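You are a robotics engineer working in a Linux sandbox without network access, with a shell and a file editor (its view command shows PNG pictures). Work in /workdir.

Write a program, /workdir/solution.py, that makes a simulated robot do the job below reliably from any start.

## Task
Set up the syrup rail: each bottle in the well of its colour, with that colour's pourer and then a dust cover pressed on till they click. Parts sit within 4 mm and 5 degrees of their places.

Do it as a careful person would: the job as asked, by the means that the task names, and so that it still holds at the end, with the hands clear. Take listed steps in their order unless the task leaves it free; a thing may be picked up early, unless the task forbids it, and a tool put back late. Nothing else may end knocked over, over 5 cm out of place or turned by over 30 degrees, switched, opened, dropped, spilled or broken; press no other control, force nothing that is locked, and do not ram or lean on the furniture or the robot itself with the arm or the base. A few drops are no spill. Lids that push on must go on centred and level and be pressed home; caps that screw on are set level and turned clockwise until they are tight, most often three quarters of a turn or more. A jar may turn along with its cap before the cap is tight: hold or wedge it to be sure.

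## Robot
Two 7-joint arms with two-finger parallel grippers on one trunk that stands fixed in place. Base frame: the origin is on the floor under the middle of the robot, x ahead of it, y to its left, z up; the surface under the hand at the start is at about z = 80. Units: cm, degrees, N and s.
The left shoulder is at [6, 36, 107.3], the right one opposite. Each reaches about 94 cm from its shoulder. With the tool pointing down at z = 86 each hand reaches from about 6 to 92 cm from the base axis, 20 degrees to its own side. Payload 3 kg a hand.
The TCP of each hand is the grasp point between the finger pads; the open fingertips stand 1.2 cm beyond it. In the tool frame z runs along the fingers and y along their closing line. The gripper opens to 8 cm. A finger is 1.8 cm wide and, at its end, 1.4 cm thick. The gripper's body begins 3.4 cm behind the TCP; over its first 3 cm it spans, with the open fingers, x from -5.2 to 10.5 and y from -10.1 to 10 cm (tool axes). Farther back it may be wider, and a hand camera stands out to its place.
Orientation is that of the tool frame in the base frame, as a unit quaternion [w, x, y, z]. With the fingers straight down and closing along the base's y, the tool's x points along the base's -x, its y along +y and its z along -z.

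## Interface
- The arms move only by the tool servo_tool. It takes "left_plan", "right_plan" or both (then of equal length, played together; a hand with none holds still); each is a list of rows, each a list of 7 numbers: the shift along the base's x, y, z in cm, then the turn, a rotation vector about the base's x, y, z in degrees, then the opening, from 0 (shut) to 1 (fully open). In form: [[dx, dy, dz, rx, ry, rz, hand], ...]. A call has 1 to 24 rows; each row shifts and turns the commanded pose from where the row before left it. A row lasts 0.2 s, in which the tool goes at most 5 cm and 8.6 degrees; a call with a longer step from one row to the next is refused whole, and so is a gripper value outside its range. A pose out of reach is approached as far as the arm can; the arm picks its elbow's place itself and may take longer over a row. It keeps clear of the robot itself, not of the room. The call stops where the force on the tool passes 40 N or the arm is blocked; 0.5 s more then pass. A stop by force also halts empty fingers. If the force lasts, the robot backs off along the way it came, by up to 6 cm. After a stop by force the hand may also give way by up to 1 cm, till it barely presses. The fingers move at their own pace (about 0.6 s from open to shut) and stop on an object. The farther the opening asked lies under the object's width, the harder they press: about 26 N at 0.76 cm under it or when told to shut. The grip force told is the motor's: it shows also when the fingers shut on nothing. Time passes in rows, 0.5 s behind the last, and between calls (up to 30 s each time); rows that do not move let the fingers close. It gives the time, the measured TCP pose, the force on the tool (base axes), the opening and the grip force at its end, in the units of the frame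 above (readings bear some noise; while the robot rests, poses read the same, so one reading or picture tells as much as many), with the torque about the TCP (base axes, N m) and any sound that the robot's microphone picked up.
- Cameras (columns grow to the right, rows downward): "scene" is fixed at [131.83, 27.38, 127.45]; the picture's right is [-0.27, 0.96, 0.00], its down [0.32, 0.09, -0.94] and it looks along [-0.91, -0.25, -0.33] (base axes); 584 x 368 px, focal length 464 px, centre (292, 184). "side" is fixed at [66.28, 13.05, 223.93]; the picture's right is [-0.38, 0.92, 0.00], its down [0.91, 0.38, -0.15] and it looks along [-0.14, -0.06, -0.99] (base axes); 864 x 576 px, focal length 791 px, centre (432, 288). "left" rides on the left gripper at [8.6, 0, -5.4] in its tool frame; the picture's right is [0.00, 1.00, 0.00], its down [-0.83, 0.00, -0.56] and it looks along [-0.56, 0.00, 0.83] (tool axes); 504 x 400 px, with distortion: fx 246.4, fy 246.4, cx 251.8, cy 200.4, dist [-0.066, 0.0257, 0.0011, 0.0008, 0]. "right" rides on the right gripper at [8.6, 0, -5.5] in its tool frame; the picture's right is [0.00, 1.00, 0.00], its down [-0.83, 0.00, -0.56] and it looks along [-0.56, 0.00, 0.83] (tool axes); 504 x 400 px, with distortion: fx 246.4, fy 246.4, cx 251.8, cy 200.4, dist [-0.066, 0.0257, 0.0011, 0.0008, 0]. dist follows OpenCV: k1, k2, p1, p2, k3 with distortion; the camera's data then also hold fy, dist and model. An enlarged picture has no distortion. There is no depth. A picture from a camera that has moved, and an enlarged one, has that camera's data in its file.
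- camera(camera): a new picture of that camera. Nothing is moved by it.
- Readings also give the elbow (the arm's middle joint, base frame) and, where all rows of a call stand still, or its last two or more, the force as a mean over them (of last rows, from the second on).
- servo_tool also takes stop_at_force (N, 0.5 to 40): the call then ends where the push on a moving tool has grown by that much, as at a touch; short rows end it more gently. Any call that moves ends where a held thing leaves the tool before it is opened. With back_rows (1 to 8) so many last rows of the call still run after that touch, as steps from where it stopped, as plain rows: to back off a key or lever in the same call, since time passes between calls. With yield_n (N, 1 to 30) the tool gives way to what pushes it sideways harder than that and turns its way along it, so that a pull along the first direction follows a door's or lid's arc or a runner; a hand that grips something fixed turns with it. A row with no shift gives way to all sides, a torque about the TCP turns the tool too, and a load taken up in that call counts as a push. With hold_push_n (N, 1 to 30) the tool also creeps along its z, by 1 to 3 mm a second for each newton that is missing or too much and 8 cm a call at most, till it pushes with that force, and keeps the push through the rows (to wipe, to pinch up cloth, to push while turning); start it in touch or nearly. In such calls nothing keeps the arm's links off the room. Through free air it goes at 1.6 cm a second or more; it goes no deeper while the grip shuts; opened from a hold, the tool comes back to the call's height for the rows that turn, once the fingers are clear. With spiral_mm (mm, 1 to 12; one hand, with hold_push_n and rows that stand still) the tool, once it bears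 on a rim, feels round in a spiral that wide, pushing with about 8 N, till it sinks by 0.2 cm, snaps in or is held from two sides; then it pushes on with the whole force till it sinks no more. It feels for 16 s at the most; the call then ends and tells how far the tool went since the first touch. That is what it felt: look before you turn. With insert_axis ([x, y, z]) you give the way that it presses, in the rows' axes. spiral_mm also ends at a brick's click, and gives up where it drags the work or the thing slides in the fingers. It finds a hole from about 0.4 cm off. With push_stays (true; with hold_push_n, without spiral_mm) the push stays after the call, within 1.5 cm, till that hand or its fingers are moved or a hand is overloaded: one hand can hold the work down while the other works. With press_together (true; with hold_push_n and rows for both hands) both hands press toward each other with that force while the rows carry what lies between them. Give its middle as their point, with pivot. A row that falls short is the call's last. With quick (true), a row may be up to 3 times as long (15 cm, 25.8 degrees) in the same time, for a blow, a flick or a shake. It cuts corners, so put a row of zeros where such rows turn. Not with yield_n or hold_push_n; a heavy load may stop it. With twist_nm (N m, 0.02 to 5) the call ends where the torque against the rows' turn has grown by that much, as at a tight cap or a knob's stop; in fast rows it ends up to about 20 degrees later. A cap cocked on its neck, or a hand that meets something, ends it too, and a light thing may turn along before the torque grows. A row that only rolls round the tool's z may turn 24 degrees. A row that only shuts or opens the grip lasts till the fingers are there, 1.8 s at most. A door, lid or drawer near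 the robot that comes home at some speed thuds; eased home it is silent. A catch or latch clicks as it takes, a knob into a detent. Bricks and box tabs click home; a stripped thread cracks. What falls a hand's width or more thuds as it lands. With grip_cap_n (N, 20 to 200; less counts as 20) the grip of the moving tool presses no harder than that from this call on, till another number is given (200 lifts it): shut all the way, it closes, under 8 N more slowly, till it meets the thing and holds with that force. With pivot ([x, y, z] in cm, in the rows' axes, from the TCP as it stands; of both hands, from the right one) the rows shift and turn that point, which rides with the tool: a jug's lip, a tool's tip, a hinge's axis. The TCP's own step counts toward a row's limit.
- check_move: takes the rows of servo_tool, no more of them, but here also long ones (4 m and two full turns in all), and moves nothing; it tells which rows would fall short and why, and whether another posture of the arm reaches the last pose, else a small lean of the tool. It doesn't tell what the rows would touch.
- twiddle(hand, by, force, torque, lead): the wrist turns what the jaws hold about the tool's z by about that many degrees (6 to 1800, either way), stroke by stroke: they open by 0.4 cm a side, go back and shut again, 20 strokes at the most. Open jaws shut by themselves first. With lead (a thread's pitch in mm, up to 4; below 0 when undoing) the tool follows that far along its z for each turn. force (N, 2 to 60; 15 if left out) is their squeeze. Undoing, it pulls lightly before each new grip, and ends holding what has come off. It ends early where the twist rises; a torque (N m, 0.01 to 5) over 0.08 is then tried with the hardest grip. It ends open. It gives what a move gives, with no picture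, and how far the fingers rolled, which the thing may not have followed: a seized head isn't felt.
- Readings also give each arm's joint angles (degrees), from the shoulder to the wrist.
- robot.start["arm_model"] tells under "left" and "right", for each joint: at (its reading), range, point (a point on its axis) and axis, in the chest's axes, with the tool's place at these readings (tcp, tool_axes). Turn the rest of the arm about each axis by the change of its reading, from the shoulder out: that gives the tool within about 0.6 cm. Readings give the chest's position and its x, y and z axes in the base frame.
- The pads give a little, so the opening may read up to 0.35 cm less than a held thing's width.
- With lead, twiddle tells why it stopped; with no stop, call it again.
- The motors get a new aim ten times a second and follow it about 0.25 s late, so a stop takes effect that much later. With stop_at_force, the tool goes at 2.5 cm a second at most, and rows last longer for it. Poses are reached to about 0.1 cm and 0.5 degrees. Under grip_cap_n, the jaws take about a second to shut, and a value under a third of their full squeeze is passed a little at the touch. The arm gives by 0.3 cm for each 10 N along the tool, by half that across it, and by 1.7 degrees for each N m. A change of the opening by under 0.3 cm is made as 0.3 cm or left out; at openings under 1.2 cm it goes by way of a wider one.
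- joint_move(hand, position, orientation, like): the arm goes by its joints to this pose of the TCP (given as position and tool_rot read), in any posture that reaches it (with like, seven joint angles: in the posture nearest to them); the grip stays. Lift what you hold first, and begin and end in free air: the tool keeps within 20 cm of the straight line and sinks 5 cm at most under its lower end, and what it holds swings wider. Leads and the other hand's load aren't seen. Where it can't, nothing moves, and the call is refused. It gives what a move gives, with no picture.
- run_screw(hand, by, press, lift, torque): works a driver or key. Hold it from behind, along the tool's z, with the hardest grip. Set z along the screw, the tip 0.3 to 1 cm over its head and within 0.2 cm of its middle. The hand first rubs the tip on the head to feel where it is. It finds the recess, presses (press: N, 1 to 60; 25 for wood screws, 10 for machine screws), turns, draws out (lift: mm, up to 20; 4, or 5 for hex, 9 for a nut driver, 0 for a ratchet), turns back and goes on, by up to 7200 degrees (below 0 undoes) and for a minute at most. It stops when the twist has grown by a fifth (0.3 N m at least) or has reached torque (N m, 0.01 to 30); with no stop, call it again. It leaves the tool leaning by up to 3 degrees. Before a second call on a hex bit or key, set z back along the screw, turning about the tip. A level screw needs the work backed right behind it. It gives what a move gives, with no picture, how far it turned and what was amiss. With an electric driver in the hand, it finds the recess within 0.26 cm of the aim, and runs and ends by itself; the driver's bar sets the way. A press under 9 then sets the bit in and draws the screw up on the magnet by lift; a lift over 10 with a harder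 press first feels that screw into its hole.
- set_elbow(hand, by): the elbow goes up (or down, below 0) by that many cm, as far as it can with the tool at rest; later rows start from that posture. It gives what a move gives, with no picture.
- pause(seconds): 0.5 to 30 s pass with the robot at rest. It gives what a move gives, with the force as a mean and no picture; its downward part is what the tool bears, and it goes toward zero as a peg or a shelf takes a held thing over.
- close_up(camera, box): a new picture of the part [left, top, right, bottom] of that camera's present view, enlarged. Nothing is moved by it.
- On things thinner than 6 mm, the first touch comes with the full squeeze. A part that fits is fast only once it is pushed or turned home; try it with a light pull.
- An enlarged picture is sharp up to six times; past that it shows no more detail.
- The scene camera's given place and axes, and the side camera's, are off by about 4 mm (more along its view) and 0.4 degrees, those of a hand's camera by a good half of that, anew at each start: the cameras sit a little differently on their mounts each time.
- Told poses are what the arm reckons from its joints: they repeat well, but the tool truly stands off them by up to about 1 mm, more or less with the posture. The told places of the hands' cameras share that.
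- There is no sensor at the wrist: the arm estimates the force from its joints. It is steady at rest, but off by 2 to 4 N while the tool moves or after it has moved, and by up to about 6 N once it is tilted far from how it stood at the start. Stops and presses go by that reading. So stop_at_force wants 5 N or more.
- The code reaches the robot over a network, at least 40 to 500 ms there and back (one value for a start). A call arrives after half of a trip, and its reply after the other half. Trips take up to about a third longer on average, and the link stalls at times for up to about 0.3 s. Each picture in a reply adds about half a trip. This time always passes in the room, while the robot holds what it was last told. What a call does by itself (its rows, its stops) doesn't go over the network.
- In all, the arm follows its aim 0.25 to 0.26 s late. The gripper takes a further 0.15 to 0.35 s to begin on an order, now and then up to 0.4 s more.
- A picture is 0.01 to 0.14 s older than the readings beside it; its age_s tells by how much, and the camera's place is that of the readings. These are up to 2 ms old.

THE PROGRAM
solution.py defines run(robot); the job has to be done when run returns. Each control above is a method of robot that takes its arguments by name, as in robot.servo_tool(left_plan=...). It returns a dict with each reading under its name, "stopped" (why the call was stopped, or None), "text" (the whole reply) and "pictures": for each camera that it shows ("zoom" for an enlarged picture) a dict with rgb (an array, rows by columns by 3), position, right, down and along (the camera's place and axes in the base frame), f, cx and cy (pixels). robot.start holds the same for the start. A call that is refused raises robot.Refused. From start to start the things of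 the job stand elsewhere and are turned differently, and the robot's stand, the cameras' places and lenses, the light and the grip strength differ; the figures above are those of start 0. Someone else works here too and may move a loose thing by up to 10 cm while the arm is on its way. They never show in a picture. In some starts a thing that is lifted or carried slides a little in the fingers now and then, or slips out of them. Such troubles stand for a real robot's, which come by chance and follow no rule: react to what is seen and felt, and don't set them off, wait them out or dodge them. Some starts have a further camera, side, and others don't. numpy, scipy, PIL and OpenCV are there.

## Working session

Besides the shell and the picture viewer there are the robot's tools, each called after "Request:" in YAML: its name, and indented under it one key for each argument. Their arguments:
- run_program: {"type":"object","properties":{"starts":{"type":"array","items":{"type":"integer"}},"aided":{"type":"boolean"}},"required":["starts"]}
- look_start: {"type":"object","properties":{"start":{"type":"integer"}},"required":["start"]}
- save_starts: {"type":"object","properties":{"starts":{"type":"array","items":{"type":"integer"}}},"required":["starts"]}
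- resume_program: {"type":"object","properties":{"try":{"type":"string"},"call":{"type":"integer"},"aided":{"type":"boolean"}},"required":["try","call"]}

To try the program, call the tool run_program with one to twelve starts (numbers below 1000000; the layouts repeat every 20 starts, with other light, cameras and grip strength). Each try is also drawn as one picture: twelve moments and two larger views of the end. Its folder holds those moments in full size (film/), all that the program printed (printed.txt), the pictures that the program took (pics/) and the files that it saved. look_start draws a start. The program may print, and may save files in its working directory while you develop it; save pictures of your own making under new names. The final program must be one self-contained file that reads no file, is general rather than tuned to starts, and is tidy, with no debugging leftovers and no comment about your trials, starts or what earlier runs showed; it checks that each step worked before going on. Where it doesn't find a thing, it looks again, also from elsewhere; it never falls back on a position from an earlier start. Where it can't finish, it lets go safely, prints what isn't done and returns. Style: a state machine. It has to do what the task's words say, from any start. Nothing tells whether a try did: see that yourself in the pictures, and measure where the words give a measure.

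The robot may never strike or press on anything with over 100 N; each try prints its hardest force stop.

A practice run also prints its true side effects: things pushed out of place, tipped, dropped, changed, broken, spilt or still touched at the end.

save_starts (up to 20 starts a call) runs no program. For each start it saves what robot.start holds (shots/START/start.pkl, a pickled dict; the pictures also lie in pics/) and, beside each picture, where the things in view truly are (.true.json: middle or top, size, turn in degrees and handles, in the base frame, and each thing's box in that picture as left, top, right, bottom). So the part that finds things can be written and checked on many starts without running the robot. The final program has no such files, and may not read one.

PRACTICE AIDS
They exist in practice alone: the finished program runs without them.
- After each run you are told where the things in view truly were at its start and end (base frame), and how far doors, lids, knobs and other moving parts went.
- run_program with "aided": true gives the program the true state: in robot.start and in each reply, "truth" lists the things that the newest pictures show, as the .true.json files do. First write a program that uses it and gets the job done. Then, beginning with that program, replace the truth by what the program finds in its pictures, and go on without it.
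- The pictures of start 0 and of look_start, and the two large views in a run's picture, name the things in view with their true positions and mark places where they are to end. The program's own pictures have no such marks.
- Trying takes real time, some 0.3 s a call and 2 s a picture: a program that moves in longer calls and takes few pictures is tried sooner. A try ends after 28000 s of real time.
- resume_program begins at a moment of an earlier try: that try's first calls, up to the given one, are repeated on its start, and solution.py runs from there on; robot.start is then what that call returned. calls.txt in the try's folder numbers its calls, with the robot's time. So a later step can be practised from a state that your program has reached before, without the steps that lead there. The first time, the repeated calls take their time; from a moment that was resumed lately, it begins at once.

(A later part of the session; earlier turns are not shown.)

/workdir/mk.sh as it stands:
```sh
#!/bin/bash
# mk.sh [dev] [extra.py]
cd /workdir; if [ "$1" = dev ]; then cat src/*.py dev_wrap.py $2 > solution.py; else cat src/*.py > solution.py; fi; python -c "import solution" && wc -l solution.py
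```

```bash
cd /workdir && sed -n 800,1130p solution.py
```

```text
            raise Dropped("the %s slipped out of the %s hand" % (part, self.name))
        if any("out of reach" in key for key in reply):
            raise FellShort("the %s arm fell short" % self.name)
        return bool(reply["stopped"])

    def set_opening(self, opening):
        self.opening = min(opening, 8.0)
        self.move(rest=4)

    def rise(self, z, speed=20.0):
        """Goes straight up to a height, or as near to it as the arm can."""
        if z > self.pose[2] + 0.1:
            with suppress(FellShort):
                self.move(no_lower(self.pose, z), speed=speed)

    def draw_in(self, balls):
        """Brings a hand that is at the end of its reach nearer to the shoulder, if the way is clear."""
        stretch = self.posture(self.pose[None])[2][0]
        goal = shifted(self.pose, (stretch - 62) * unit(at_height(self.shoulder - self.pose[:3], 0)))
        if stretch > 68 and self.clearance(np.linspace(self.pose, goal, 10), balls).min() > 0:
            self.move(goal, speed=8)

    def raise_elbow(self):
        """Brings the arm back into the posture that the costs assume."""
        sag = self.posture(self.pose[None])[1][0, 2] - self.elbow[2]
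        if sag > 2.5:
            with suppress(FellShort):
                self.heed(self.robot.set_elbow(hand=self.name, by=float(sag)))

    def travel(self, goal, balls, lowest=0.0):
        """Goes to a pose by the lowest clear way: up if need be, across, and down."""
        for z in max(min(self.pose[2], goal[2]), lowest) + np.arange(0.0, 40):
            out, back = no_lower(self.pose, z), no_lower(goal, z)
            if self.clearance(np.linspace(out, back, 40), balls).min() > 1.5:
                break
        else:
            raise Trouble("the %s hand has no clear way" % self.name)
        self.rise(z)
        self.move(back, rest=1)
        self.raise_elbow()
        if back[2] > goal[2]:
            self.move(goal, rest=1)

    def go_home(self, balls):
        if np.linalg.norm(self.pose - self.home) > 2:
            self.travel(self.home, balls, TABLE + 25)

    def unwind(self, balls):
        """If the shoulder's joints have wound up against each other, goes home and straightens them."""
        if max(abs(self.joints[[0, 2]])) > 95:
            self.go_home(balls)
            easy = [0, -45, 0, 140, 0, 85, float(self.joints[6])]
            self.heed(self.robot.joint_move(hand=self.name, position=self.pose[:3].tolist(), like=easy,
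                                            orientation=np.roll(self.rotation.as_quat(), 1).tolist()))
            self.raise_elbow()

    # ---- looking

    def view(self, picture):
        fingers = corners_of(hand_boxes(self.gap)[:4] + [[-0.15], [0.15]])
        return View(picture, self.mount, self.pose[:3] + fingers @ self.rotation.as_matrix().T)

    def look(self):
        return self.view(self.robot.camera(camera=self.name)["pictures"][self.name])

    def look_closely(self, wide, thing, margin):
        """An enlarged view of the part of a wide view that shows a thing and `margin` cm round it."""
        balls = thing.balls
        pixels, radii = wide.project(balls[:, :3]), ((balls[:, 3] + margin) * wide.scale(balls[:, :3]))[:, None]
        size = np.array(wide.picture["rgb"].shape[1::-1])
        low, high = np.clip((pixels - radii).min(0), 0, size - 40), np.clip((pixels + radii).max(0), 40, size)
        reply = self.robot.close_up(camera=self.name, box=[int(value) for value in (*low, *high)])
        return self.view(reply["pictures"]["zoom"])


# ---------------------------------------------------------------- planning

@dataclass
class Plan:
    """How an arm takes a part and sets it down elsewhere."""
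    cost: float
    arm: Arm
    pick: np.ndarray
    place: np.ndarray


def crowding(clearance):
    """What it costs to come that near to something."""
    return 2 * excess(2, clearance) ** 2 + NEVER * (clearance < 0.1)


def grasps(part):
    """The ways to take a part: hand poses and their cost, then the hand's yaws, pitch and height as it is set down."""
    height = part.grip[0]
    point, flat = part.at(height), max(part.kind.radius, 1.55)
    if part.upside_down:            # it is laid down first
        for way, lean in itertools.product((1, -1), (40, 45, 50)):
            yield pitched(PAD, point, YAWS, way * lean), 0, YAWS, way * (lean - 90), flat
    elif part.upright:
        askew = 0 if part.bend is None else 2 * np.sin(np.radians(YAWS - part.bend)) ** 2
        for pitch in np.arange(0.0, part.kind.most_pitch + 1, 5):
            cost = askew + 2 * (pitch / part.kind.most_pitch) ** 2
            yield pitched(PAD, point, YAWS, pitch), cost, YAWS, pitch, height
    else:
        point[2] = max(point[2], TABLE + flat)
        slope = np.degrees(np.arcsin(part.axis[2]))
        for way, lean in itertools.product((1, -1), np.arange(-40.0, 51, 5)):
            picks = pitched(PAD, point, azimuth(way * part.axis) + np.array([-360, 0, 360]), -way * lean)
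            if lean >= 0:
                yield picks, 0, YAWS, way * (90 - lean - slope), height
            if lean % 10 == 0:      # it is first laid down with its top towards the robot, where it is easy to stand up
                homeward = YAWS[way * heading(YAWS)[:, 0] < -0.8]
                yield picks, 30 + (lean / 20) ** 2, homeward, -way * (lean + slope), flat


def end_costs(arm, poses, balls, gap):
    """What each pose costs as the lower end of a way down."""
    cost = np.maximum(arm.strain(poses), arm.strain(shifted(poses, 10 * UP)))
    possible = cost < NEVER
    if possible.any():
        cost[possible] += crowding(arm.clearance(poses[possible], balls, gap))
    return cost


def best_plan(arms, part, spots, near_pick, near_place):
    """The cheapest plan that brings the part to one of the `spots`, the earlier ones preferred, or None."""
    best, gap = None, part.grip[1] + part.kind.opening
    for arm, (picks, pick_costs, yaws, pitch, height) in itertools.product(arms if len(spots) else (), grasps(part)):
        pick_costs = pick_costs + end_costs(arm, picks, near_pick, gap)
        pick_costs += NEVER * (box_clearance(picks, hand_boxes(gap)[4:], part.balls) < 0)
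        if pick_costs.min() >= (best.cost if best else NEVER):
            continue
        ranks, yaws = combinations(np.arange(len(spots)), yaws)
        places = pitched(PAD, spots[ranks] + height * UP, yaws, pitch)
        place_costs = end_costs(arm, places, near_place, gap) + 0.3 * ranks
        i, j = combinations(np.argsort(pick_costs)[:10], np.argsort(place_costs)[:10])
        between = [arm.strain(shifted(poses, 10 * UP)) for poses in np.linspace(picks[i], places[j], 5)[1:-1]]
        costs = pick_costs[i] + place_costs[j] + np.max(between, 0) + abs(picks[i, 3] - places[j, 3]) / 90
        k = np.argmin(costs)
        if costs[k] < (best.cost if best else NEVER):
            best = Plan(costs[k], arm, picks[i[k]], places[j[k]])
    return best


def shoves(part, ground, balls):
    """The shifts, along or across a part, that leave it on bare cloth and meet nothing on the way."""
    for turn, length in itertools.product((0, 90, 180, 270), (5, 9, 14, 20)):
        shift = length * heading(azimuth(part.axis) + turn)
        if (ground.room_at(part.mark + shift) > 2.5
                and not any(part.moved(part_way * shift).overlaps(balls) for part_way in np.linspace(0.3, 1, 6))):
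            yield shift


def plan_shove(arm, part, shift, balls):
    """The cheapest plan by which an arm's shut fingers come down behind a part and give it a shift."""
    way, own = unit(shift), part.balls
    behind = part.mark - way * np.max((part.mark - own[:, :3]) @ way + own[:, 3]) - 0.2 * UP
    yaws, pitches, gaps = combinations(YAWS, np.arange(-40.0, 41, 10), (1.2, 1.8, 2.6))
    starts = pitched(TIP, behind - np.outer(gaps, way), yaws, pitches)
    room = np.min([box_clearance(shifted(starts, z * UP), hand_boxes(0), own) for z in (0, 2)], 0)
    costs = (pitches / 30) ** 2 + crowding(room + 0.1)
    costs += np.max([end_costs(arm, shifted(starts, part_way * shift), balls, 0) for part_way in (0, 0.5, 1)], 0)
    start = starts[np.argmin(costs)]
    return Plan(costs.min(), arm, start, shifted(start, shift + way))
# ---------------------------------------------------------------- the job

class State(Enum):
    SURVEY = "survey"
    CALIBRATE = "calibrate"
    TAKE_STOCK = "take_stock"
    CHOOSE = "choose"
    LOCATE = "locate"
    PICK = "pick"
    CARRY = "carry"
    AIM = "aim"
    INSERT = "insert"
    PRESS = "press"
    RELEASE = "release"
    PUT_DOWN = "put_down"
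    SHOVE = "shove"
    TRACE = "trace"
    RECOVER = "recover"
    INSPECT = "inspect"
    FINISH = "finish"
    END = "end"


class Job:
    """The state machine.  Each state is a method that returns the next state, or raises Trouble."""

    MOST_TRIES = 14                 # for one part
    MOST_TROUBLES = 40

    def __init__(self, robot):
        self.robot = robot
        self.arms = [Arm(robot, name) for name in ("left", "right")]
        self.stacks = {}            # for each colour: its well and the parts that are home in it
        self.loose = []             # the other parts, as last seen
        self.fixtures = np.zeros((0, 4))  # balls that fill the rack and whatever else stands about
        self.lookalikes = []        # further finds of the last survey, to keep clear of
        self.decoys = []            # what has looked like a part from afar, but is none
        self.unseen = []            # covers that were put on, but then not seen there
        self.views, self.ground = {}, None
        self.calibrated = set()
        self.colour = self.part = self.plan = self.width = None
        self.lost = False           # whether a stack was not found at its place
        self.to_seat = False        # whether the plan leads to the part's seat, or only to a free spot
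        self.tries, self.surveys, self.unsure_surveys, self.troubles = Counter(), 0, 0, 0

    def run(self):
        state = State.SURVEY
        while state is not State.END:
            try:
                state = getattr(self, state.value)()
            except (Trouble, self.robot.Refused, ValueError) as trouble:
                print("Trouble in state %s: %s" % (state.name, trouble))
                self.troubles += 1
                if self.troubles > self.MOST_TROUBLES:
                    state = State.FINISH
                else:
                    state = State.TRACE if isinstance(trouble, Dropped) else State.RECOVER
        self.report()

    def report(self):
        undone = ["%s of the %s well" % (kind.name, colour) for colour in COLOURS
                  for kind in STACK[max(len(self.stacks.get(colour, ())), 1):]]
        print("Not done: " + ", ".join(undone) if undone else "The syrup rail is set up.")

    # ---- what is where

    @property
    def stack(self):
        return self.stacks[self.colour]

    @property
    def wells(self):
        return [stack[0] for stack in self.stacks.values()]

    def balls(self, *leaving_out):
        things = itertools.chain(self.loose, self.lookalikes, *self.stacks.values())
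        return np.r_[self.fixtures, balls_of(thing for thing in things if thing not in leaving_out)]

    def seated(self, kind):
        """A part of this kind as it would stand on the present stack."""
        foot = at_height(self.stack[-1].foot, self.stack[0].foot[2] + kind.seat)
        return Thing(kind, None if kind is COVER else self.colour, foot)

    def reachable(self, kind):
        """Places on the table that an arm can get at, close enough together for a search for such a thing."""
        places = grid_round(np.zeros(3), 100, 0.43 * kind.radius)
        distances = np.min([apart(places, arm.shoulder) for arm in self.arms], 0)
        return places[(distances < 82) & (places[:, 0] > 34) & (abs(places[:, 1]) < 70)]

    def use(self, arm):
        """Makes room for one arm."""
        for other in self.arms:
            if other is not arm:
                other.go_home(self.balls())
        self.arm = arm
        arm.unwind(self.balls())

    def look_at(self, thing, slants, distance=22.0, margin=2.5, **options):
        """Moves the camera to look at a thing.  Returns a wide view and a close one."""
        self.arm.travel(self.arm.viewpoint(thing.mark, distance, slants, self.balls(), **options), self.balls())
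        wide = self.arm.look()
        return wide, self.arm.look_closely(wide, thing, margin)

    def plan_for(self, part, arms):
        """Plans the part's way to its seat, or failing that, to a free spot from which it can be taken anew."""
        balls, self.plan = self.balls(part), None
        if part.upright and not part.upside_down:
            self.plan = best_plan(arms, part, self.seated(part.kind).foot[None], balls, self.balls(part, *self.stack))
        self.to_seat = self.plan is not None
        if not self.to_seat:
            near = self.stack[0].foot if part.upright else part.foot
            self.plan = best_plan(arms, part, self.ground.free_spots(near, balls), balls, balls)
        return self.plan

    # ---- the states: getting to know the table

    def survey(self):
        """Looks the table over from above, each time from other places, and finds the rail."""
        shift = min(self.surveys, 1) * 7 * heading(137.0 * self.surveys)
        self.surveys, self.lost = self.surveys + 1, False
        for arm in sorted(self.arms, key=lambda arm: arm is not self.arm):
            self.use(arm)
            self.views[arm] = []
            for ahead, aside in ((46, 10), (58, -6), (60, -26), (44, -18)):
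                point = at_height(arm.shoulder + [ahead, aside * arm.side, 0], TABLE) + shift
                arm.travel(arm.viewpoint(point, 42, (-10, 0), self.balls()), self.balls(), TABLE + 28)
                self.views[arm].append(arm.look())
        wells = find_wells(sum(self.views.values(), []), self.reachable(WELL))
        for well in wells:
            stack = self.stacks.setdefault(well.colour, [well])
            if apart(well.foot, stack[0].foot) > 1:
                for thing in stack:
                    thing.foot[:2] = well.foot[:2]
        if not self.stacks:
            raise Trouble("the rail is not to be seen")
        return State.CALIBRATE

    def calibrate(self):
        """Finds the error of each camera's mount by turning the hand above the wells."""
        for arm in sorted(set(self.arms) - self.calibrated, key=lambda arm: arm is not self.arm):
            self.use(arm)
            near, second, *_ = sorted(self.wells, key=lambda well: apart(well.foot, arm.shoulder))
            outward = at_height(second.foot - arm.shoulder, 0)
            point = arm.shoulder + unit(outward) * min(np.linalg.norm(outward), 68)
            across = wrap(2 * azimuth(second.foot - near.foot) + 180) / 2
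            views = []
            for turn, height in ((0, 32), (0, 20), (90, 20), (180, 20), (180, 30)):
                yaw = across + arm.side * turn
                arm.travel(np.array([*at_height(point, TABLE + height), yaw, 0, 0]), self.balls(), TABLE + 20)
                views.append(arm.look())
            arm.mount = calibrate(views, self.wells)
            arm.rise(TABLE + 30)
            for view in self.views[arm]:
                view.remount(arm.mount)
            self.calibrated.add(arm)
        return State.TAKE_STOCK

    def take_stock(self):
        """Finds the parts that are not home yet in the survey's views; asks for more surveys if some are in doubt."""
        views, placed = sum(self.views.values(), []), sum(self.stacks.values(), [])
        self.ground = Ground(views)
        for view in views:
            view.hide(balls_of(placed))
            view.blank("pale", rail_corners(self.wells))
        wanted = Counter((kind, None if kind is COVER else colour) for colour, stack in self.stacks.items()
                         for kind in STACK[len(stack):])
```

```bash
cd /workdir && sed -n 1130,1470p solution.py
```

```text
                         for kind in STACK[len(stack):])
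        found = []
        for (kind, colour), lying in itertools.product(wanted, (False, True)):
            places = self.reachable(kind)
            places = places[cdist(places[:, :2], [well.foot[:2] for well in self.wells]).min(1) > WELL.radius + 1]
            found += search(kind, colour, views, places, lying, (4 if lying else 12) + 3 * wanted[kind, colour])
        found = [thing for thing in found if self.believable(thing, views)]
        found.sort(key=lambda thing: -merit(thing, views) * self.trust(thing))
        self.loose, self.lookalikes = [], []
        for thing in found:
            if wanted[thing.kind, thing.colour] and not thing.overlaps(balls_of(placed + self.loose)):
                wanted[thing.kind, thing.colour] -= 1
                self.loose.append(thing)
        sure = not any(wanted.values()) and all(merit(thing, views) > 0.3 for thing in self.loose)
        self.unsure_surveys = 0 if sure else self.unsure_surveys + 1
        if self.unsure_surveys in (1, 2):
            return State.SURVEY
        if not len(self.fixtures):
            self.decoys = [thing for thing in found if apart(self.balls(), thing.mark).min() > 8]
            self.fixtures = np.r_[self.ground.clutter(views, self.balls()), rack_under(self.loose)]
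        self.lookalikes = [thing for thing in found if thing.upright and merit(thing, views) > 0.45
                           and not thing.overlaps(balls_of(placed + self.loose))]
        return State.CHOOSE

    def believable(self, thing, views):
        """Whether a find can be a part."""
        return (merit(thing, views) > 0.2
                and not np.any(apart(self.fixtures[self.fixtures[:, 2] > TABLE + 4], thing.mark) < 2)
                and (thing.kind is not BOTTLE or label_colour(thing, views) == thing.colour))

    def trust(self, thing):
        """A find counts more where such a part was seen before, and less where one turned out to be none."""
        known, doubts = (sum(other.kind is thing.kind and apart(other.mark, thing.mark) < 3 for other in others)
                         for others in (self.loose, self.decoys))
        return 1.3 ** known * 0.4 ** doubts

    # ---- the states: bringing one part home

    def choose(self):
        """Picks the next part: the lowest layer first, and in it the well that is farthest from the parts.

        A part that gives much trouble waits until the others are out of its way."""
        def urgency(colour):
            stack = self.stacks[colour]
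            ways = sum(apart(stack[0].foot, thing.foot) for thing in self.loose if thing.kind is STACK[len(stack)])
            return -(self.tries[colour, len(stack)] // 4), -len(stack), ways

        open_colours = [colour for colour, stack in self.stacks.items()
                        if len(stack) < len(STACK) and self.tries[colour, len(stack)] < self.MOST_TRIES]
        if not open_colours:
            return State.INSPECT
        self.colour = max(open_colours, key=urgency)
        self.tries[self.colour, len(self.stack)] += 1
        kind = STACK[len(self.stack)]
        parts = [thing for thing in self.loose if thing.kind is kind and thing.colour in (self.colour, None)]
        if not parts:
            return State.SURVEY
        self.part = min(parts, key=lambda thing: apart(thing.foot, self.stack[0].foot) + 50 * (not thing.upright))
        plan = self.plan_for(self.part, self.arms)
        self.use(plan.arm if plan else min(self.arms, key=lambda arm: apart(arm.shoulder, self.part.foot)))
        return State.LOCATE

    def sight(self, guess):
        """Looks at a part at a slant and from straight above.  Returns how it stands or lies, and the two views."""
        kind, colour, places = guess.kind, guess.colour, grid_round(guess.mark, 2.5, 0.4)
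        views = [self.look_at(guess, slants, 28 if kind is BOTTLE else 22)[1] for slants in ((-25, 25), (0,))]
        found = search(kind, colour, views, places, False, 2) + search(kind, colour, views, places, True, 3)
        found = [refine(thing, views, (0.2, 0.2, 0.3), (0 if thing.upright else 3,) * 3, 0.08) for thing in found]
        found = [thing for thing in found if abs(thing.balls[0, 2] - thing.balls[0, 3] - TABLE - 0.7) < 1.5]
        return max(found, key=lambda thing: merit(thing, views), default=replace(guess, score=0)), views

    def locate(self):
        """Finds the part's exact place, and plans its way."""
        guess = self.part
        part, views = self.sight(guess)
        if apart(part.mark, guess.mark) > 0.8:
            part, views = self.sight(part)
        if part.upright and part.score:
            part.foot[2] = TABLE + min(part.kind.stands, key=lambda stand: abs(TABLE + stand - part.foot[2]))
            seen = from_above(part, views[1], 0.6)
            part = replace(seen, foot=at_height(seen.foot, part.foot[2]), upside_down=guess.upside_down,
                           bend=bend_of(seen, views[1]) if seen.kind is POURER else None)
        elif part.kind is COVER:
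            part = right_way_round(part, views)
        self.loose.remove(guess)
        if (part.score < part.kind.least_score or part.overlaps(balls_of(self.loose))
                or (part.kind is BOTTLE and label_colour(part, views) != part.colour)):
            self.decoys.append(guess)
            return State.SURVEY
        self.part = part
        self.loose.append(part)
        self.lookalikes = [thing for thing in self.lookalikes if not thing.overlaps(part.balls)]
        if self.plan_for(part, [self.arm]):
            return State.PICK
        return State.CHOOSE if self.plan_for(part, self.arms) else State.SHOVE

    def check_place(self, part, view):
        """Raises Trouble if the part is no longer where it was seen."""
        fit = refine(part, [view], (0.3, 0.3, 0))
        if fit.score < 0.25 or apart(fit.foot, part.foot) > 1.0:
            raise Trouble("the %s has been moved" % part)

    def pick(self):
        """Comes down round the part, feeling for anything in the way, and grips it."""
        arm, part = self.arm, self.part
        width = part.grip[1]
        arm.opening = width + part.kind.opening
        above = no_lower(self.plan.pick, part.summit + 2.2)
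        arm.travel(above, self.balls())
        self.check_place(part, arm.look())
        if arm.move(self.plan.pick, speed=5, force=9, rest=1) and arm.pose[2] > self.plan.pick[2] + 0.6:
            raise Trouble("something is in the way of the fingers")
        arm.set_opening(0)
        if abs(arm.gap - width) > 0.4:
            arm.set_opening(width + part.kind.opening)
            raise Trouble("the fingers did not get the %s" % part)
        arm.take(part)
        arm.clicked = False
        self.loose.remove(part)
        self.width = arm.gap
        if apart(part.foot, self.stack[-1].foot) < 1:
            return State.PRESS
        return State.CARRY if self.to_seat else State.PUT_DOWN

    def carry_to(self, goal, spare=0.0):
        """Carries the upright part to a hand pose, round tall things and no higher than it has to."""
        arm, balls = self.arm, self.balls()
        lowest = max(TABLE + 2.5, SAFE - arm.pose[2] + arm.held().foot[2]) + spare
        tall = balls[balls[:, 2] + balls[:, 3] > lowest + 4]
        line = self.ground.route(arm.held().foot, arm.held(goal).foot, tall, arm.load.kind.radius, arm.shoulder)
        poses = arm.holding(line + lowest * UP, np.linspace(arm.pose[3], goal[3], len(line)))
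        lifts = np.arange(0.0, 30)
        clear = np.array([arm.clearance(shifted(poses, lift * UP), balls) > 1.4 + spare for lift in lifts])
        poses[:, 2] += ndimage.maximum_filter1d(lifts[np.argmax(clear, 0)], 3)
        arm.rise(poses[0, 2], 12)
        arm.move(*poses[1:], speed=14)
        arm.travel(goal, balls)

    def check_hold(self, view):
        """Sees whether the part still sits right in the fingers; allows for a bottle that has swung there."""
        arm, held = self.arm, self.arm.held()
        if abs(arm.gap - self.width) > 0.12 + 0.04 * self.width:
            raise Trouble("the %s has slid in the fingers" % held)
        if held.kind is BOTTLE:
            tool_axes = arm.rotation.as_matrix().T
            fit = refine(held, [view], (0.15, 0.15, 0.2), (0, 5, 0), frame=tool_axes, pivot=held.grip[0])
            if apart(fit.foot, held.foot) > 0.35:
                arm.take(fit)

    def viewpoint_on_stack(self, shun=()):
        """A pose from which the top of the stack is seen from above, past the held part."""
        target, arm = self.stack[-1], self.arm
        if arm.load.kind is BOTTLE:
            return arm.viewpoint(target.mark, 25, (6, 1, -4, -9), self.balls(), (arm.load_pitch,), (-30, -20), shun)
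        distance = 27 if target.kind is BOTTLE else 21
        return arm.viewpoint(target.mark, distance, (0,), self.balls(), aims=(-24, -8), shun=shun)

    def carry(self):
        """Brings the part to where its seat can be seen."""
        self.carry_to(self.viewpoint_on_stack())
        return State.AIM

    def aim(self):
        """Looks at the top of the stack from above, and at the part in the hand."""
        arm, target = self.arm, self.stack[-1]
        for again in (False, True):
            if again:
                arm.travel(self.viewpoint_on_stack([arm.pose[3]]), self.balls())
            wide = arm.look()
            self.check_hold(wide)
            seen = from_above(target, arm.look_closely(wide, target, 1.5), 1.2)
            if seen.score > 0.5 and abs(seen.foot[2] - target.foot[2]) < 1.5:
                target.foot[:2] = seen.foot[:2]
                return State.INSERT
        self.lost = True
        raise Trouble("the %s is not where it was" % target)

    def insert(self):
        """Lowers the part into its seat; if it lands on the rim, tries again a little to each side."""
        arm, kind = self.arm, self.arm.load.kind
        home = arm.holding(self.seated(kind).foot, self.plan.place[3:4])[0]
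        top = self.stack[-1].summit - self.seated(kind).foot[2]
        arm.travel(shifted(home, (top + 1.7) * UP), self.balls())
        missing = np.inf
        for offset in (0 * UP, *(kind.play * heading(home[3] + np.array([0, 180, 90, 270])))):
            arm.move(no_lower(shifted(home, offset), arm.pose[2]), speed=3, rest=1)
            if not arm.move(shifted(home, offset + (kind.entry + 0.6) * UP), speed=5, force=10):
                arm.move(shifted(home, offset - 0.6 * UP), speed=1.5, force=12)
            missing = min(missing, arm.pose[2] - home[2])
            if arm.clicked or missing < 0.7 * kind.entry:
                self.plan.place = shifted(home, offset)
                return State.PRESS
            arm.move(shifted(arm.pose, 0.8 * UP), speed=5)
        arm.load.upside_down = kind is COVER and missing > 2 * kind.entry
        raise Trouble("the %s does not go in" % arm.load)

    def press(self):
        """Presses a pourer or a cover down till it clicks."""
        arm = self.arm
        for force, depth in ((26, 1.8), (30, 2.5), (34, 3.2)):
            if arm.load.kind.clicks and not arm.clicked:
                arm.move(shifted(self.plan.place, -depth * UP), speed=1.5, force=force)
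        if arm.load.kind.clicks and not arm.clicked:
            raise Trouble("the %s does not click" % arm.load)
        return State.RELEASE

    def let_go(self):
        """Opens the fingers and lifts them off the part.  Returns the part as it was left."""
        arm = self.arm
        part, arm.load = arm.held(), None
        arm.set_opening(arm.gap + part.kind.opening)
        arm.rise(part.at(part.kind.height)[2] + 3.5, 12)
        return part

    def release(self):
        """Lets go of the part, which is home."""
        self.stack.append(self.seated(self.arm.load.kind))
        self.let_go()
        return State.CHOOSE

    # ---- the states: when something went wrong

    def free_place(self):
        """The easiest hand pose that sets the held part down on a free spot, standing or lying as was planned."""
        arm, place, balls = self.arm, self.plan.place, self.balls()
        spots = self.ground.free_spots(arm.held().foot, balls)
        ranks, yaws = combinations(np.arange(len(spots)), YAWS)
        if arm.held(place).upright:
            poses = arm.holding(spots[ranks], yaws)
        else:
            poses = pitched(PAD, spots[ranks] + arm.load.kind.radius * UP, yaws, place[4:] @ heading(place[3])[:2])
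        return poses[np.argmin(end_costs(arm, poses, balls, arm.gap + 2) + 0.3 * ranks + abs(yaws - arm.pose[3]) / 90)]

    def put_down(self):
        """Sets the held part down on a free spot of the cloth."""
        arm, plan = self.arm, self.plan
        above = shifted(plan.place, 4 * UP)
        if arm.held().upright:
            self.carry_to(above, 1.5)
        else:
            arm.move(shifted(arm.pose, 3 * UP), speed=8)
            arm.travel(above, self.balls(), TABLE + 14)
        arm.move(shifted(plan.place, -1.0 * UP), speed=2, force=7)
        part = self.let_go()
        self.loose.append(replace(part, bend=None, upside_down=part.upside_down and part.upright))
        return State.SURVEY if self.lost else State.CHOOSE

    def shove(self):
        """Pushes a lying part that no hand can take out into the open."""
        part, plans = self.part, []
        self.loose.remove(part)
        for shift in () if part.upright else shoves(part, self.ground, self.balls()):
            plan = min((plan_shove(arm, part, shift, self.balls()) for arm in self.arms), key=lambda plan: plan.cost)
            if plan.cost < NEVER:
                plan.cost += np.linalg.norm(shift) / 2 + 100 * (not self.plan_for(part.moved(shift), self.arms))
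                plans.append(plan)
        self.loose.append(part)
        if not plans:
            raise Trouble("no hand can get at the %s" % part)
        plan = min(plans, key=lambda plan: plan.cost)
        self.use(plan.arm)
        self.arm.set_opening(0)
        self.arm.travel(no_lower(plan.pick, part.summit + 3.2), self.balls())
        self.arm.move(plan.pick, speed=2.5, force=7)
        if self.arm.pose[2] > plan.pick[2] + 0.9:
            raise Trouble("the fingers do not get behind the %s" % part)
        level = self.arm.pose[2] + 0.3
        self.arm.move(no_lower(self.arm.pose, level), no_lower(plan.place, level), speed=2.5, force=12)
        self.arm.rise(TABLE + 28)
        return State.SURVEY

    def shows_in_seat(self, part):
        """Whether the part is seen in its seat, in one of three views across the rail."""
        shun = [azimuth(way * (self.wells[0].foot - self.wells[-1].foot)) for way in (1, -1)]
        for _ in range(3):
            fit = refine(part, self.look_at(part, (-25, 25), 26, shun=shun)[1:], (0.2, 0.2, 0.3))
            if fit.score > 0.8 * part.kind.least_score and apart(fit.foot, part.foot) < 0.8:
                return True
            shun.append(self.arm.pose[3])
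        return False

    def trace(self):
        """After a drop: takes hold of the part if it has fallen into its seat, and else looks for it on the table."""
        arm, part = self.arm, self.seated(self.part.kind)
        over_seat = self.to_seat and apart(arm.pose, part.foot) < 4
        arm.set_opening(arm.gap + 4)
        arm.rise(max(arm.pose[2] + 6, TABLE + 28), 10)
        if not over_seat or not self.shows_in_seat(part):
            return State.SURVEY
        if arm.clicked:
            self.stack.append(part)
            return State.CHOOSE
        self.part, self.plan.pick = part, self.plan.place
        self.loose.append(part)
        return State.PICK

    def recover(self):
        """Backs away upwards; then frees the hand if it holds something, and else looks the table over anew."""
        arm = self.arm
        arm.mishaps.append(arm.goal)
        arm.rise(arm.pose[2] + 3 if arm.load else TABLE + 28, 8)
        arm.draw_in(self.balls())
        if not arm.load:
            return State.SURVEY
        self.plan.place, self.to_seat = self.free_place(), False
        return State.PUT_DOWN

    # ---- the states: the end

    def inspect(self):
        """Looks whether each cover is still on.  One that is not seen there, even after a new survey, counts as off."""
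        for stack in self.stacks.values():
            if len(stack) == len(STACK):
                self.use(min(self.arms, key=lambda arm: apart(arm.shoulder, stack[0].foot) - 8 * (arm is self.arm)))
                if not self.shows_in_seat(stack[-1]):
                    self.unseen.append(stack.pop() if stack[-1] in self.unseen else stack[-1])
                    return State.SURVEY
        return State.FINISH

    def finish(self):
        """Sets down whatever is still held, and takes the hands away."""
        if self.arm.load:
            with suppress(Trouble, self.robot.Refused):
                self.arm.move(shifted(self.arm.pose, (TABLE - 1 - self.arm.held().foot[2]) * UP), speed=3, force=7)
            with suppress(Trouble, self.robot.Refused):
                self.let_go()
        for arm in self.arms:
            with suppress(Trouble, self.robot.Refused):
                arm.go_home(self.balls())
        return State.END


def run(robot):
    Job(robot).run()
```

```bash
cd /workdir && tail -c 50 src/50_plan.py | xxd | tail -2; printf '\n\n' >> src/50_plan.py && ./mk.sh && grep -n -B4 -A3 -- '---- the job$' solution.py && cp solution.py clean_v4.py && cp -r src src_v4 && python -m pyflakes solution.py 2>&1 | head
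```

```text
1465 solution.py
962-    start = starts[np.argmin(costs)]
963-    return Plan(costs.min(), arm, start, shifted(start, shift + way))
964-
965-
966:# ---------------------------------------------------------------- the job
967-
968-class State(Enum):
969-    SURVEY = "survey"
python3.13: No module named pyflakesbash: xxd: command not found
```

Request:
run_program:
  starts: [100,101,102,103,104,105,106,107]

```text
start 100: the program ran to its end; ended at 625 s after 345 calls; force stops 1, the hardest at 42 N; side effects: none; picture: runs/024_start100/film.png
truly, at the start (base frame, cm): syrup rail middle [62.5, 4.8, 82.3], turned -94.0 degrees; grenadine syrup bottle middle [59.6, 32.8, 89.6], turned -78.0 degrees; honey syrup bottle middle [49.9, 41.1, 89.6], turned -98.0 degrees; mint syrup bottle middle [58.9, 41.8, 89.6], turned -81.0 degrees; violet syrup bottle middle [50.6, 32.2, 89.6], turned -90.0 degrees; red pourer middle [52.5, -33.2, 85.3], turned -76.0 degrees; clear dust cover middle [57.8, -19.5, 84.9], turned -76.0 degrees; yellow pourer middle [49.5, -21.5, 85.3], turned -76.0 degrees; clear dust cover middle [59.3, -25.3, 84.9], turned -76.0 degrees; green pourer middle [53.9, -39.0, 85.3], turned -76.0 degrees; clear dust cover middle [60.7, -31.1, 84.9], turned -76.0 degrees; purple pourer middle [51.0, -27.4, 85.3], turned -76.0 degrees; clear dust cover middle [62.2, -36.9, 84.9], turned -76.0 degrees; pourer board middle [56.1, -29.2, 81.7], turned -76.0 degrees; syrup bottle board middle [54.7, 37.0, 80.4], turned -86.0 degrees; shot glass middle [73.0, -38.0, 83.0], turned -90.0 degrees
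truly, at the end (base frame, cm): syrup rail middle [62.5, 4.8, 82.3], turned -94.0 degrees; grenadine syrup bottle middle [63.3, 16.7, 89.5], turned -75.0 degrees; honey syrup bottle middle [62.6, 8.7, 89.5], turned -94.0 degrees; mint syrup bottle middle [62.1, 0.7, 89.5], turned -78.0 degrees; violet syrup bottle middle [61.6, -7.2, 89.5], turned -90.0 degrees; red pourer middle [63.3, 16.7, 100.1], turned 64.0 degrees; clear dust cover middle [63.3, 16.7, 100.8], turned -75.0 degrees; yellow pourer middle [62.6, 8.7, 100.1], turned -76.0 degrees; clear dust cover middle [62.6, 8.7, 100.8], turned -6.0 degrees; green pourer middle [62.1, 0.7, 100.1], turned -76.0 degrees; clear dust cover middle [62.1, 0.7, 100.8], turned -76.0 degrees; purple pourer middle [61.6, -7.2, 100.1], turned -67.0 degrees; clear dust cover middle [61.6, -7.2, 100.8], turned -76.0 degrees
The syrup rail is set up.

start 101: the program ran to its end; ended at 631 s after 383 calls; force stops 0; side effects: none; picture: runs/024_start101/film.png
truly, at the start (base frame, cm): syrup rail middle [62.0, 6.5, 82.3], turned -77.0 degrees; grenadine syrup bottle middle [58.6, 31.9, 89.6], turned -86.0 degrees; honey syrup bottle middle [50.2, 41.5, 89.6], turned -106.0 degrees; mint syrup bottle middle [59.2, 40.9, 89.6], turned -89.0 degrees; violet syrup bottle middle [49.6, 32.5, 89.6], turned -98.0 degrees; red pourer middle [53.5, -30.0, 85.3], turned -79.0 degrees; clear dust cover middle [59.5, -16.5, 84.9], turned -79.0 degrees; yellow pourer middle [51.1, -18.2, 85.3], turned -79.0 degrees; clear dust cover middle [60.7, -22.4, 84.9], turned -79.0 degrees; green pourer middle [54.7, -35.9, 85.3], turned -79.0 degrees; clear dust cover middle [61.9, -28.3, 84.9], turned -79.0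 degrees; purple pourer middle [52.3, -24.1, 85.3], turned -79.0 degrees; clear dust cover middle [63.1, -34.2, 84.9], turned -79.0 degrees; syrup bottle board middle [54.4, 36.7, 80.4], turned -94.0 degrees; pourer board middle [57.3, -26.2, 81.7], turned -79.0 degrees; bottle cap middle [71.5, 46.4, 91.6], turned -80.0 degrees
truly, at the end (base frame, cm): syrup rail middle [62.0, 6.5, 82.3], turned -77.0 degrees; grenadine syrup bottle middle [59.3, 18.2, 89.5], turned -80.0 degrees; honey syrup bottle middle [61.1, 10.4, 89.5], turned -117.0 degrees; mint syrup bottle middle [62.9, 2.5, 89.5], turned -85.0 degrees; violet syrup bottle middle [64.6, -5.3, 89.5], turned -97.0 degrees; red pourer middle [59.3, 18.2, 100.1], turned -48.0 degrees; clear dust cover middle [59.3, 18.2, 100.8], turned -78.0 degrees; yellow pourer middle [61.1, 10.4, 100.1], turned -81.0 degrees; clear dust cover middle [61.1, 10.4, 100.8], turned -5.0 degrees; green pourer middle [62.9, 2.5, 100.1], turned -99.0 degrees; clear dust cover middle [62.9, 2.5, 100.8], turned -69.0 degrees; purple pourer middle [64.6, -5.3, 100.1], turned -108.0 degrees; clear dust cover middle [64.6, -5.3, 100.8], turned -76.0 degrees
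Trouble in state CARRY: the cover slipped out of the right hand
The syrup rail is set up.

start 102: the program ran to its end; ended at 651 s after 350 calls; force stops 0; side effects: none; picture: runs/024_start102/film.png
truly, at the start (base frame, cm): syrup rail middle [60.0, 6.1, 82.3], turned -91.0 degrees; grenadine syrup bottle middle [62.4, 30.1, 89.6], turned -82.0 degrees; honey syrup bottle middle [53.4, 39.0, 89.6], turned -102.0 degrees; mint syrup bottle middle [62.4, 39.1, 89.6], turned -85.0 degrees; violet syrup bottle middle [53.4, 30.0, 89.6], turned -94.0 degrees; red pourer middle [51.3, -28.8, 85.3], turned -111.0 degrees; clear dust cover middle [63.6, -20.7, 84.9], turned -111.0 degrees; yellow pourer middle [55.7, -17.6, 85.3], turned -111.0 degrees; clear dust cover middle [61.4, -26.3, 84.9], turned -111.0 degrees; green pourer middle [49.1, -34.4, 85.3], turned -111.0 degrees; clear dust cover middle [59.2, -31.9, 84.9], turned -111.0 degrees; purple pourer middle [53.5, -23.2, 85.3], turned -111.0 degrees; clear dust cover middle [57.0, -37.5, 84.9], turned -111.0 degrees; pourer board middle [56.6, -27.6, 81.7], turned -111.0 degrees; shot glass middle [73.0, -38.0, 83.0], turned -90.0 degrees; syrup bottle board middle [57.9, 34.6, 80.4], turned -90.0 degrees
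truly, at the end (base frame, cm): syrup rail middle [60.0, 6.1, 82.3], turned -91.0 degrees; grenadine syrup bottle middle [60.2, 18.0, 89.5], turned -82.0 degrees; honey syrup bottle middle [60.0, 10.0, 89.5], turned -101.0 degrees; mint syrup bottle middle [59.9, 2.0, 89.5], turned -84.0 degrees; violet syrup bottle middle [59.8, -5.8, 89.5], turned -84.0 degrees; red pourer middle [60.2, 18.0, 100.1], turned -1.0 degrees; clear dust cover middle [60.2, 18.0, 100.8], turned 9.0 degrees; yellow pourer middle [60.0, 10.0, 100.1], turned -112.0 degrees; clear dust cover middle [60.0, 10.0, 100.8], turned -1.0 degrees; green pourer middle [59.9, 2.0, 100.1], turned -111.0 degrees; clear dust cover middle [59.9, 2.0, 100.8], turned -111.0 degrees; purple pourer middle [59.8, -5.8, 100.1], turned -122.0 degrees; clear dust cover middle [59.8, -5.8, 100.8], turned -113.0 degrees
The syrup rail is set up.

start 103: the program ran to its end; ended at 777 s after 387 calls; force stops 0; side effects: none; picture: runs/024_start103/film.png
truly, at the start (base frame, cm): syrup rail middle [62.7, 4.3, 82.3], turned -115.0 degrees; grenadine syrup bottle middle [59.2, 32.6, 89.6], turned -78.0 degrees; honey syrup bottle middle [49.6, 40.9, 89.6], turned -98.0 degrees; mint syrup bottle middle [58.6, 41.6, 89.6], turned -81.0 degrees; violet syrup bottle middle [50.2, 32.0, 89.6], turned -90.0 degrees; red pourer middle [47.7, -32.8, 85.3], turned -90.0 degrees; clear dust cover middle [56.1, -20.8, 84.9], turned -90.0 degrees; yellow pourer middle [47.6, -20.8, 85.3], turned -90.0 degrees; clear dust cover middle [56.1, -26.8, 84.9], turned -90.0 degrees; green pourer middle [47.7, -38.8, 85.3], turned -90.0 degrees; clear dust cover middle [56.2, -32.8, 84.9], turned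 -90.0 degrees; purple pourer middle [47.6, -26.8, 85.3], turned -90.0 degrees; clear dust cover middle [56.2, -38.8, 84.9], turned -90.0 degrees; pourer board middle [52.1, -29.8, 81.7], turned -90.0 degrees; shot glass middle [73.0, -38.0, 83.0], turned -90.0 degrees; syrup bottle board middle [54.4, 36.8, 80.4], turned -86.0 degrees
truly, at the end (base frame, cm): syrup rail middle [62.7, 4.3, 82.3], turned -115.0 degrees; grenadine syrup bottle middle [67.8, 15.2, 89.5], turned -78.0 degrees; honey syrup bottle middle [64.3, 8.0, 89.5], turned -98.0 degrees; mint syrup bottle middle [61.2, 0.7, 89.5], turned -83.0 degrees; violet syrup bottle middle [57.7, -6.7, 89.5], turned -95.0 degrees; red pourer middle [67.8, 15.2, 100.1], turned -107.0 degrees; clear dust cover middle [67.8, 15.2, 100.8], turned -35.0 degrees; yellow pourer middle [64.3, 8.0, 100.1], turned -110.0 degrees; clear dust cover middle [64.3, 8.0, 100.8], turned -10.0 degrees; green pourer middle [61.2, 0.7, 100.1], turned -91.0 degrees; clear dust cover middle [61.2, 0.7, 100.8], turned -90.0 degrees; purple pourer middle [57.7, -6.7, 100.1], turned -70.0 degrees; clear dust cover middle [57.7, -6.7, 100.8], turned -91.0 degrees
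Trouble in state CARRY: the red pourer slipped out of the left hand
The syrup rail is set up.

start 104: the program ran to its end; ended at 719 s after 401 calls; force stops 3, the hardest at 43 N; side effects: none; picture: runs/024_start104/film.png
truly, at the start (base frame, cm): syrup rail middle [69.5, 6.1, 82.3], turned -91.0 degrees; grenadine syrup bottle middle [58.5, 30.4, 89.6], turned -87.0 degrees; honey syrup bottle middle [50.3, 40.1, 89.6], turned -107.0 degrees; mint syrup bottle middle [59.2, 39.3, 89.6], turned -90.0 degrees; violet syrup bottle middle [49.5, 31.1, 89.6], turned -99.0 degrees; red pourer middle [51.8, -29.2, 85.3], turned -93.0 degrees; clear dust cover middle [61.0, -17.8, 84.9], turned -93.0 degrees; yellow pourer middle [52.5, -17.3, 85.3], turned -93.0 degrees; clear dust cover middle [60.6, -23.8, 84.9], turned -93.0 degrees; green pourer middle [51.4, -35.2, 85.3], turned -93.0 degrees; clear dust cover middle [60.3, -29.7, 84.9], turned -93.0 degrees; purple pourer middle [52.1, -23.2, 85.3], turned -93.0 degrees; clear dust cover middle [59.9, -35.7, 84.9], turned -93.0 degrees; pourer board middle [56.5, -26.5, 81.7], turned -93.0 degrees; shot glass middle [73.0, -38.0, 83.0], turned -90.0 degrees; syrup bottle board middle [54.4, 35.2, 80.4], turned -95.0 degrees
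truly, at the end (base frame, cm): syrup rail middle [69.5, 6.1, 82.3], turned -91.0 degrees; grenadine syrup bottle middle [69.7, 18.0, 89.5], turned -93.0 degrees; honey syrup bottle middle [69.7, 10.1, 89.5], turned -109.0 degrees; mint syrup bottle middle [69.5, 2.1, 89.5], turned -93.0 degrees; violet syrup bottle middle [69.3, -5.8, 89.5], turned -148.0 degrees; red pourer middle [69.7, 18.0, 100.1], turned -43.0 degrees; clear dust cover middle [69.7, 18.0, 100.8], turned -45.0 degrees; yellow pourer middle [69.7, 10.1, 100.1], turned -94.0 degrees; clear dust cover middle [69.7, 10.1, 100.8], turned 5.0 degrees; green pourer middle [69.5, 2.1, 100.1], turned 106.0 degrees; clear dust cover middle [69.5, 2.1, 100.8], turned -4.0 degrees; purple pourer middle [69.3, -5.8, 100.1], turned -122.0 degrees; clear dust cover middle [69.3, -5.8, 100.8], turned -91.0 degrees
Trouble in state CARRY: the green pourer slipped out of the right hand
The syrup rail is set up.

start 105: the program ran to its end; ended at 834 s after 431 calls; force stops 1, the hardest at 50 N; side effects: none; picture: runs/024_start105/film.png
truly, at the start (base frame, cm): syrup rail middle [63.9, 5.4, 82.3], turned -77.0 degrees; grenadine syrup bottle middle [61.6, 32.5, 89.6], turned -83.0 degrees; honey syrup bottle middle [52.7, 41.7, 89.6], turned -103.0 degrees; mint syrup bottle middle [61.7, 41.5, 89.6], turned -86.0 degrees; violet syrup bottle middle [52.6, 32.7, 89.6], turned -95.0 degrees; red pourer middle [55.5, -33.2, 85.3], turned -94.0 degrees; clear dust cover middle [64.8, -21.8, 84.9], turned -94.0 degrees; yellow pourer middle [56.3, -21.2, 85.3], turned -94.0 degrees; clear dust cover middle [64.4, -27.7, 84.9], turned -94.0 degrees; green pourer middle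 [55.2, -39.2, 85.3], turned -94.0 degrees; clear dust cover middle [64.0, -33.7, 84.9], turned -94.0 degrees; purple pourer middle [55.9, -27.2, 85.3], turned -94.0 degrees; clear dust cover middle [63.6, -39.7, 84.9], turned -94.0 degrees; pourer board middle [60.2, -30.5, 81.7], turned -94.0 degrees; shot glass middle [73.0, -38.0, 83.0], turned -90.0 degrees; syrup bottle board middle [57.1, 37.1, 80.4], turned -91.0 degrees
truly, at the end (base frame, cm): syrup rail middle [63.9, 5.4, 82.3], turned -77.0 degrees; grenadine syrup bottle middle [61.1, 17.0, 89.5], turned -85.0 degrees; honey syrup bottle middle [63.1, 9.3, 89.5], turned -110.0 degrees; mint syrup bottle middle [64.7, 1.6, 89.5], turned -86.0 degrees; violet syrup bottle middle [66.6, -6.2, 89.5], turned -137.0 degrees; red pourer middle [61.1, 17.0, 100.1], turned -3.0 degrees; clear dust cover middle [61.1, 17.0, 100.8], turned -24.0 degrees; yellow pourer middle [63.1, 9.3, 100.1], turned -28.0 degrees; clear dust cover middle [63.1, 9.3, 100.8], turned 6.0 degrees; green pourer middle [64.7, 1.6, 100.1], turned -157.0 degrees; clear dust cover middle [64.7, 1.6, 100.8], turned -64.0 degrees; purple pourer middle [66.6, -6.2, 100.1], turned -114.0 degrees; clear dust cover middle [66.6, -6.2, 100.8], turned -94.0 degrees
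Trouble in state INSERT: the yellow pourer does not go in
Trouble in state CARRY: the green pourer slipped out of the right hand
The syrup rail is set up.

start 106: the program ran to its end; ended at 691 s after 353 calls; force stops 0; side effects: none; picture: runs/024_start106/film.png
truly, at the start (base frame, cm): syrup rail middle [65.0, 3.4, 82.3], turned -93.0 degrees; grenadine syrup bottle middle [61.2, 30.4, 89.6], turned -73.0 degrees; honey syrup bottle middle [50.9, 38.0, 89.6], turned -93.0 degrees; mint syrup bottle middle [59.8, 39.3, 89.6], turned -76.0 degrees; violet syrup bottle middle [52.3, 29.1, 89.6], turned -85.0 degrees; red pourer middle [52.3, -30.9, 85.3], turned -102.0 degrees; clear dust cover middle [63.2, -21.0, 84.9], turned -102.0 degrees; yellow pourer middle [54.9, -19.2, 85.3], turned -102.0 degrees; clear dust cover middle [61.9, -26.9, 84.9], turned -102.0 degrees; green pourer middle [51.0, -36.8, 85.3], turned -102.0 degrees; clear dust cover middle [60.6, -32.7, 84.9], turned -102.0 degrees; purple pourer middle [53.6, -25.0, 85.3], turned -102.0 degrees; clear dust cover middle [59.3, -38.6, 84.9], turned -102.0 degrees; pourer board middle [57.3, -28.9, 81.7], turned -102.0 degrees; bottle cap middle [90.1, 33.5, 111.2], turned -102.0 degrees; ice cube middle [92.0, 1.1, 91.7], turned -91.0 degrees
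truly, at the end (base frame, cm): syrup rail middle [65.0, 3.4, 82.3], turned -93.0 degrees; grenadine syrup bottle middle [65.7, 15.3, 89.5], turned -74.0 degrees; honey syrup bottle middle [65.2, 7.4, 89.5], turned -94.0 degrees; mint syrup bottle middle [64.8, -0.7, 89.5], turned -77.0 degrees; violet syrup bottle middle [64.4, -8.6, 89.5], turned -127.0 degrees; red pourer middle [65.7, 15.3, 100.1], turned -3.0 degrees; clear dust cover middle [65.7, 15.3, 100.8], turned -51.0 degrees; yellow pourer middle [65.2, 7.4, 100.1], turned -103.0 degrees; clear dust cover middle [65.2, 7.4, 100.8], turned -3.0 degrees; green pourer middle [64.8, -0.7, 100.1], turned -102.0 degrees; clear dust cover middle [64.8, -0.7, 100.8], turned -103.0 degrees; purple pourer middle [64.4, -8.6, 100.1], turned -123.0 degrees; clear dust cover middle [64.4, -8.6, 100.8], turned -102.0 degrees
The syrup rail is set up.

start 107: the program ran to its end; ended at 664 s after 346 calls; force stops 0; side effects: none; picture: runs/024_start107/film.png
truly, at the start (base frame, cm): syrup rail middle [59.3, 9.0, 82.3], turned -87.0 degrees; grenadine syrup bottle middle [61.5, 33.3, 89.6], turned -81.0 degrees; honey syrup bottle middle [52.3, 42.0, 89.6], turned -101.0 degrees; mint syrup bottle middle [61.3, 42.3, 89.6], turned -84.0 degrees; violet syrup bottle middle [52.5, 33.0, 89.6], turned -93.0 degrees; red pourer middle [49.2, -31.9, 85.3], turned -96.0 degrees; clear dust cover middle [59.0, -20.9, 84.9], turned -96.0 degrees; yellow pourer middle [50.6, -20.0, 85.3], turned -96.0 degrees; clear dust cover middle [58.4, -26.9, 84.9], turned -96.0 degrees; green pourer middle [48.6, -37.9, 85.3], turned -96.0 degrees; clear dust cover middle [57.7, -32.9, 84.9],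 turned -96.0 degrees; purple pourer middle [49.9, -25.9, 85.3], turned -96.0 degrees; clear dust cover middle [57.0, -38.8, 84.9], turned -96.0 degrees; pourer board middle [54.1, -29.4, 81.7], turned -96.0 degrees; shot glass middle [73.0, -38.0, 83.0], turned -90.0 degrees; syrup bottle board middle [56.9, 37.7, 80.4], turned -89.0 degrees
truly, at the end (base frame, cm): syrup rail middle [59.3, 9.0, 82.3], turned -87.0 degrees; grenadine syrup bottle middle [58.6, 20.9, 89.5], turned -86.0 degrees; honey syrup bottle middle [59.0, 13.0, 89.5], turned -98.0 degrees; mint syrup bottle middle [59.4, 5.1, 89.5], turned -85.0 degrees; violet syrup bottle middle [60.1, -3.0, 89.5], turned -105.0 degrees; red pourer middle [58.6, 20.9, 100.1], turned -37.0 degrees; clear dust cover middle [58.6, 20.9, 100.8], turned -56.0 degrees; yellow pourer middle [59.0, 13.0, 100.1], turned -96.0 degrees; clear dust cover middle [59.0, 13.0, 100.8], turned 3.0 degrees; green pourer middle [59.4, 5.1, 100.1], turned -107.0 degrees; clear dust cover middle [59.4, 5.1, 100.8], turned -95.0 degrees; purple pourer middle [60.1, -3.0, 100.1], turned -116.0 degrees; clear dust cover middle [60.1, -3.0, 100.8], turned -96.0 degrees
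The syrup rail is set up.
```

```bash
cd /workdir && cmp solution.py clean_v4.py && echo same && ls runs/024_start100 && cat rep.py | head -40; cat runs/024_start10?/printed.txt
```

```text
same
calls.txt
film
film.png
pics
printed.txt
solution.py
import sys,glob,re
# short report of a batch: rep.py 016
for d in sorted(glob.glob('runs/%s_*'%sys.argv[1])):
    L=open(d+'/log.txt').read().split('\n'); print('==',d[5:],L[-2][:90])
    ev=[]
    for l in L:
        if 'RAISED' in l or 'corrected' in l or 'joint_move' in l or 'LOCATE > SURVEY' in l or 'thud' in l or 'to spot' in l or 'Traceback' in l: ev.append(re.sub(r' +',' ',l)[:150])
        elif 'true off' in l:
            v=eval(re.search(r'\[.*\]',l).group(0))
            if max(map(abs,v))>.35: ev.append(re.sub(r' +',' ',l))
    for e in ev[:int(sys.argv[2]) if len(sys.argv)>2 else 14]: print('  ',e)
    g=lambda p:[float(x) for x in re.findall(p,'\n'.join(L))]
    print('   hover min',min(g(r'hover s(-?[\d.]+)'),default=None),'above min',min(g(r'above .* s(-?[\d.]+) '),default=None),'seat',g(r'seat .* ([\d.]+)'),'events',len(ev))
The syrup rail is set up.
Trouble in state CARRY: the cover slipped out of the right hand
The syrup rail is set up.
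The syrup rail is set up.
Trouble in state CARRY: the red pourer slipped out of the left hand
The syrup rail is set up.
Trouble in state CARRY: the green pourer slipped out of the right hand
The syrup rail is set up.
Trouble in state INSERT: the yellow pourer does not go in
Trouble in state CARRY: the green pourer slipped out of the right hand
The syrup rail is set up.
The syrup rail is set up.
The syrup rail is set up.
```

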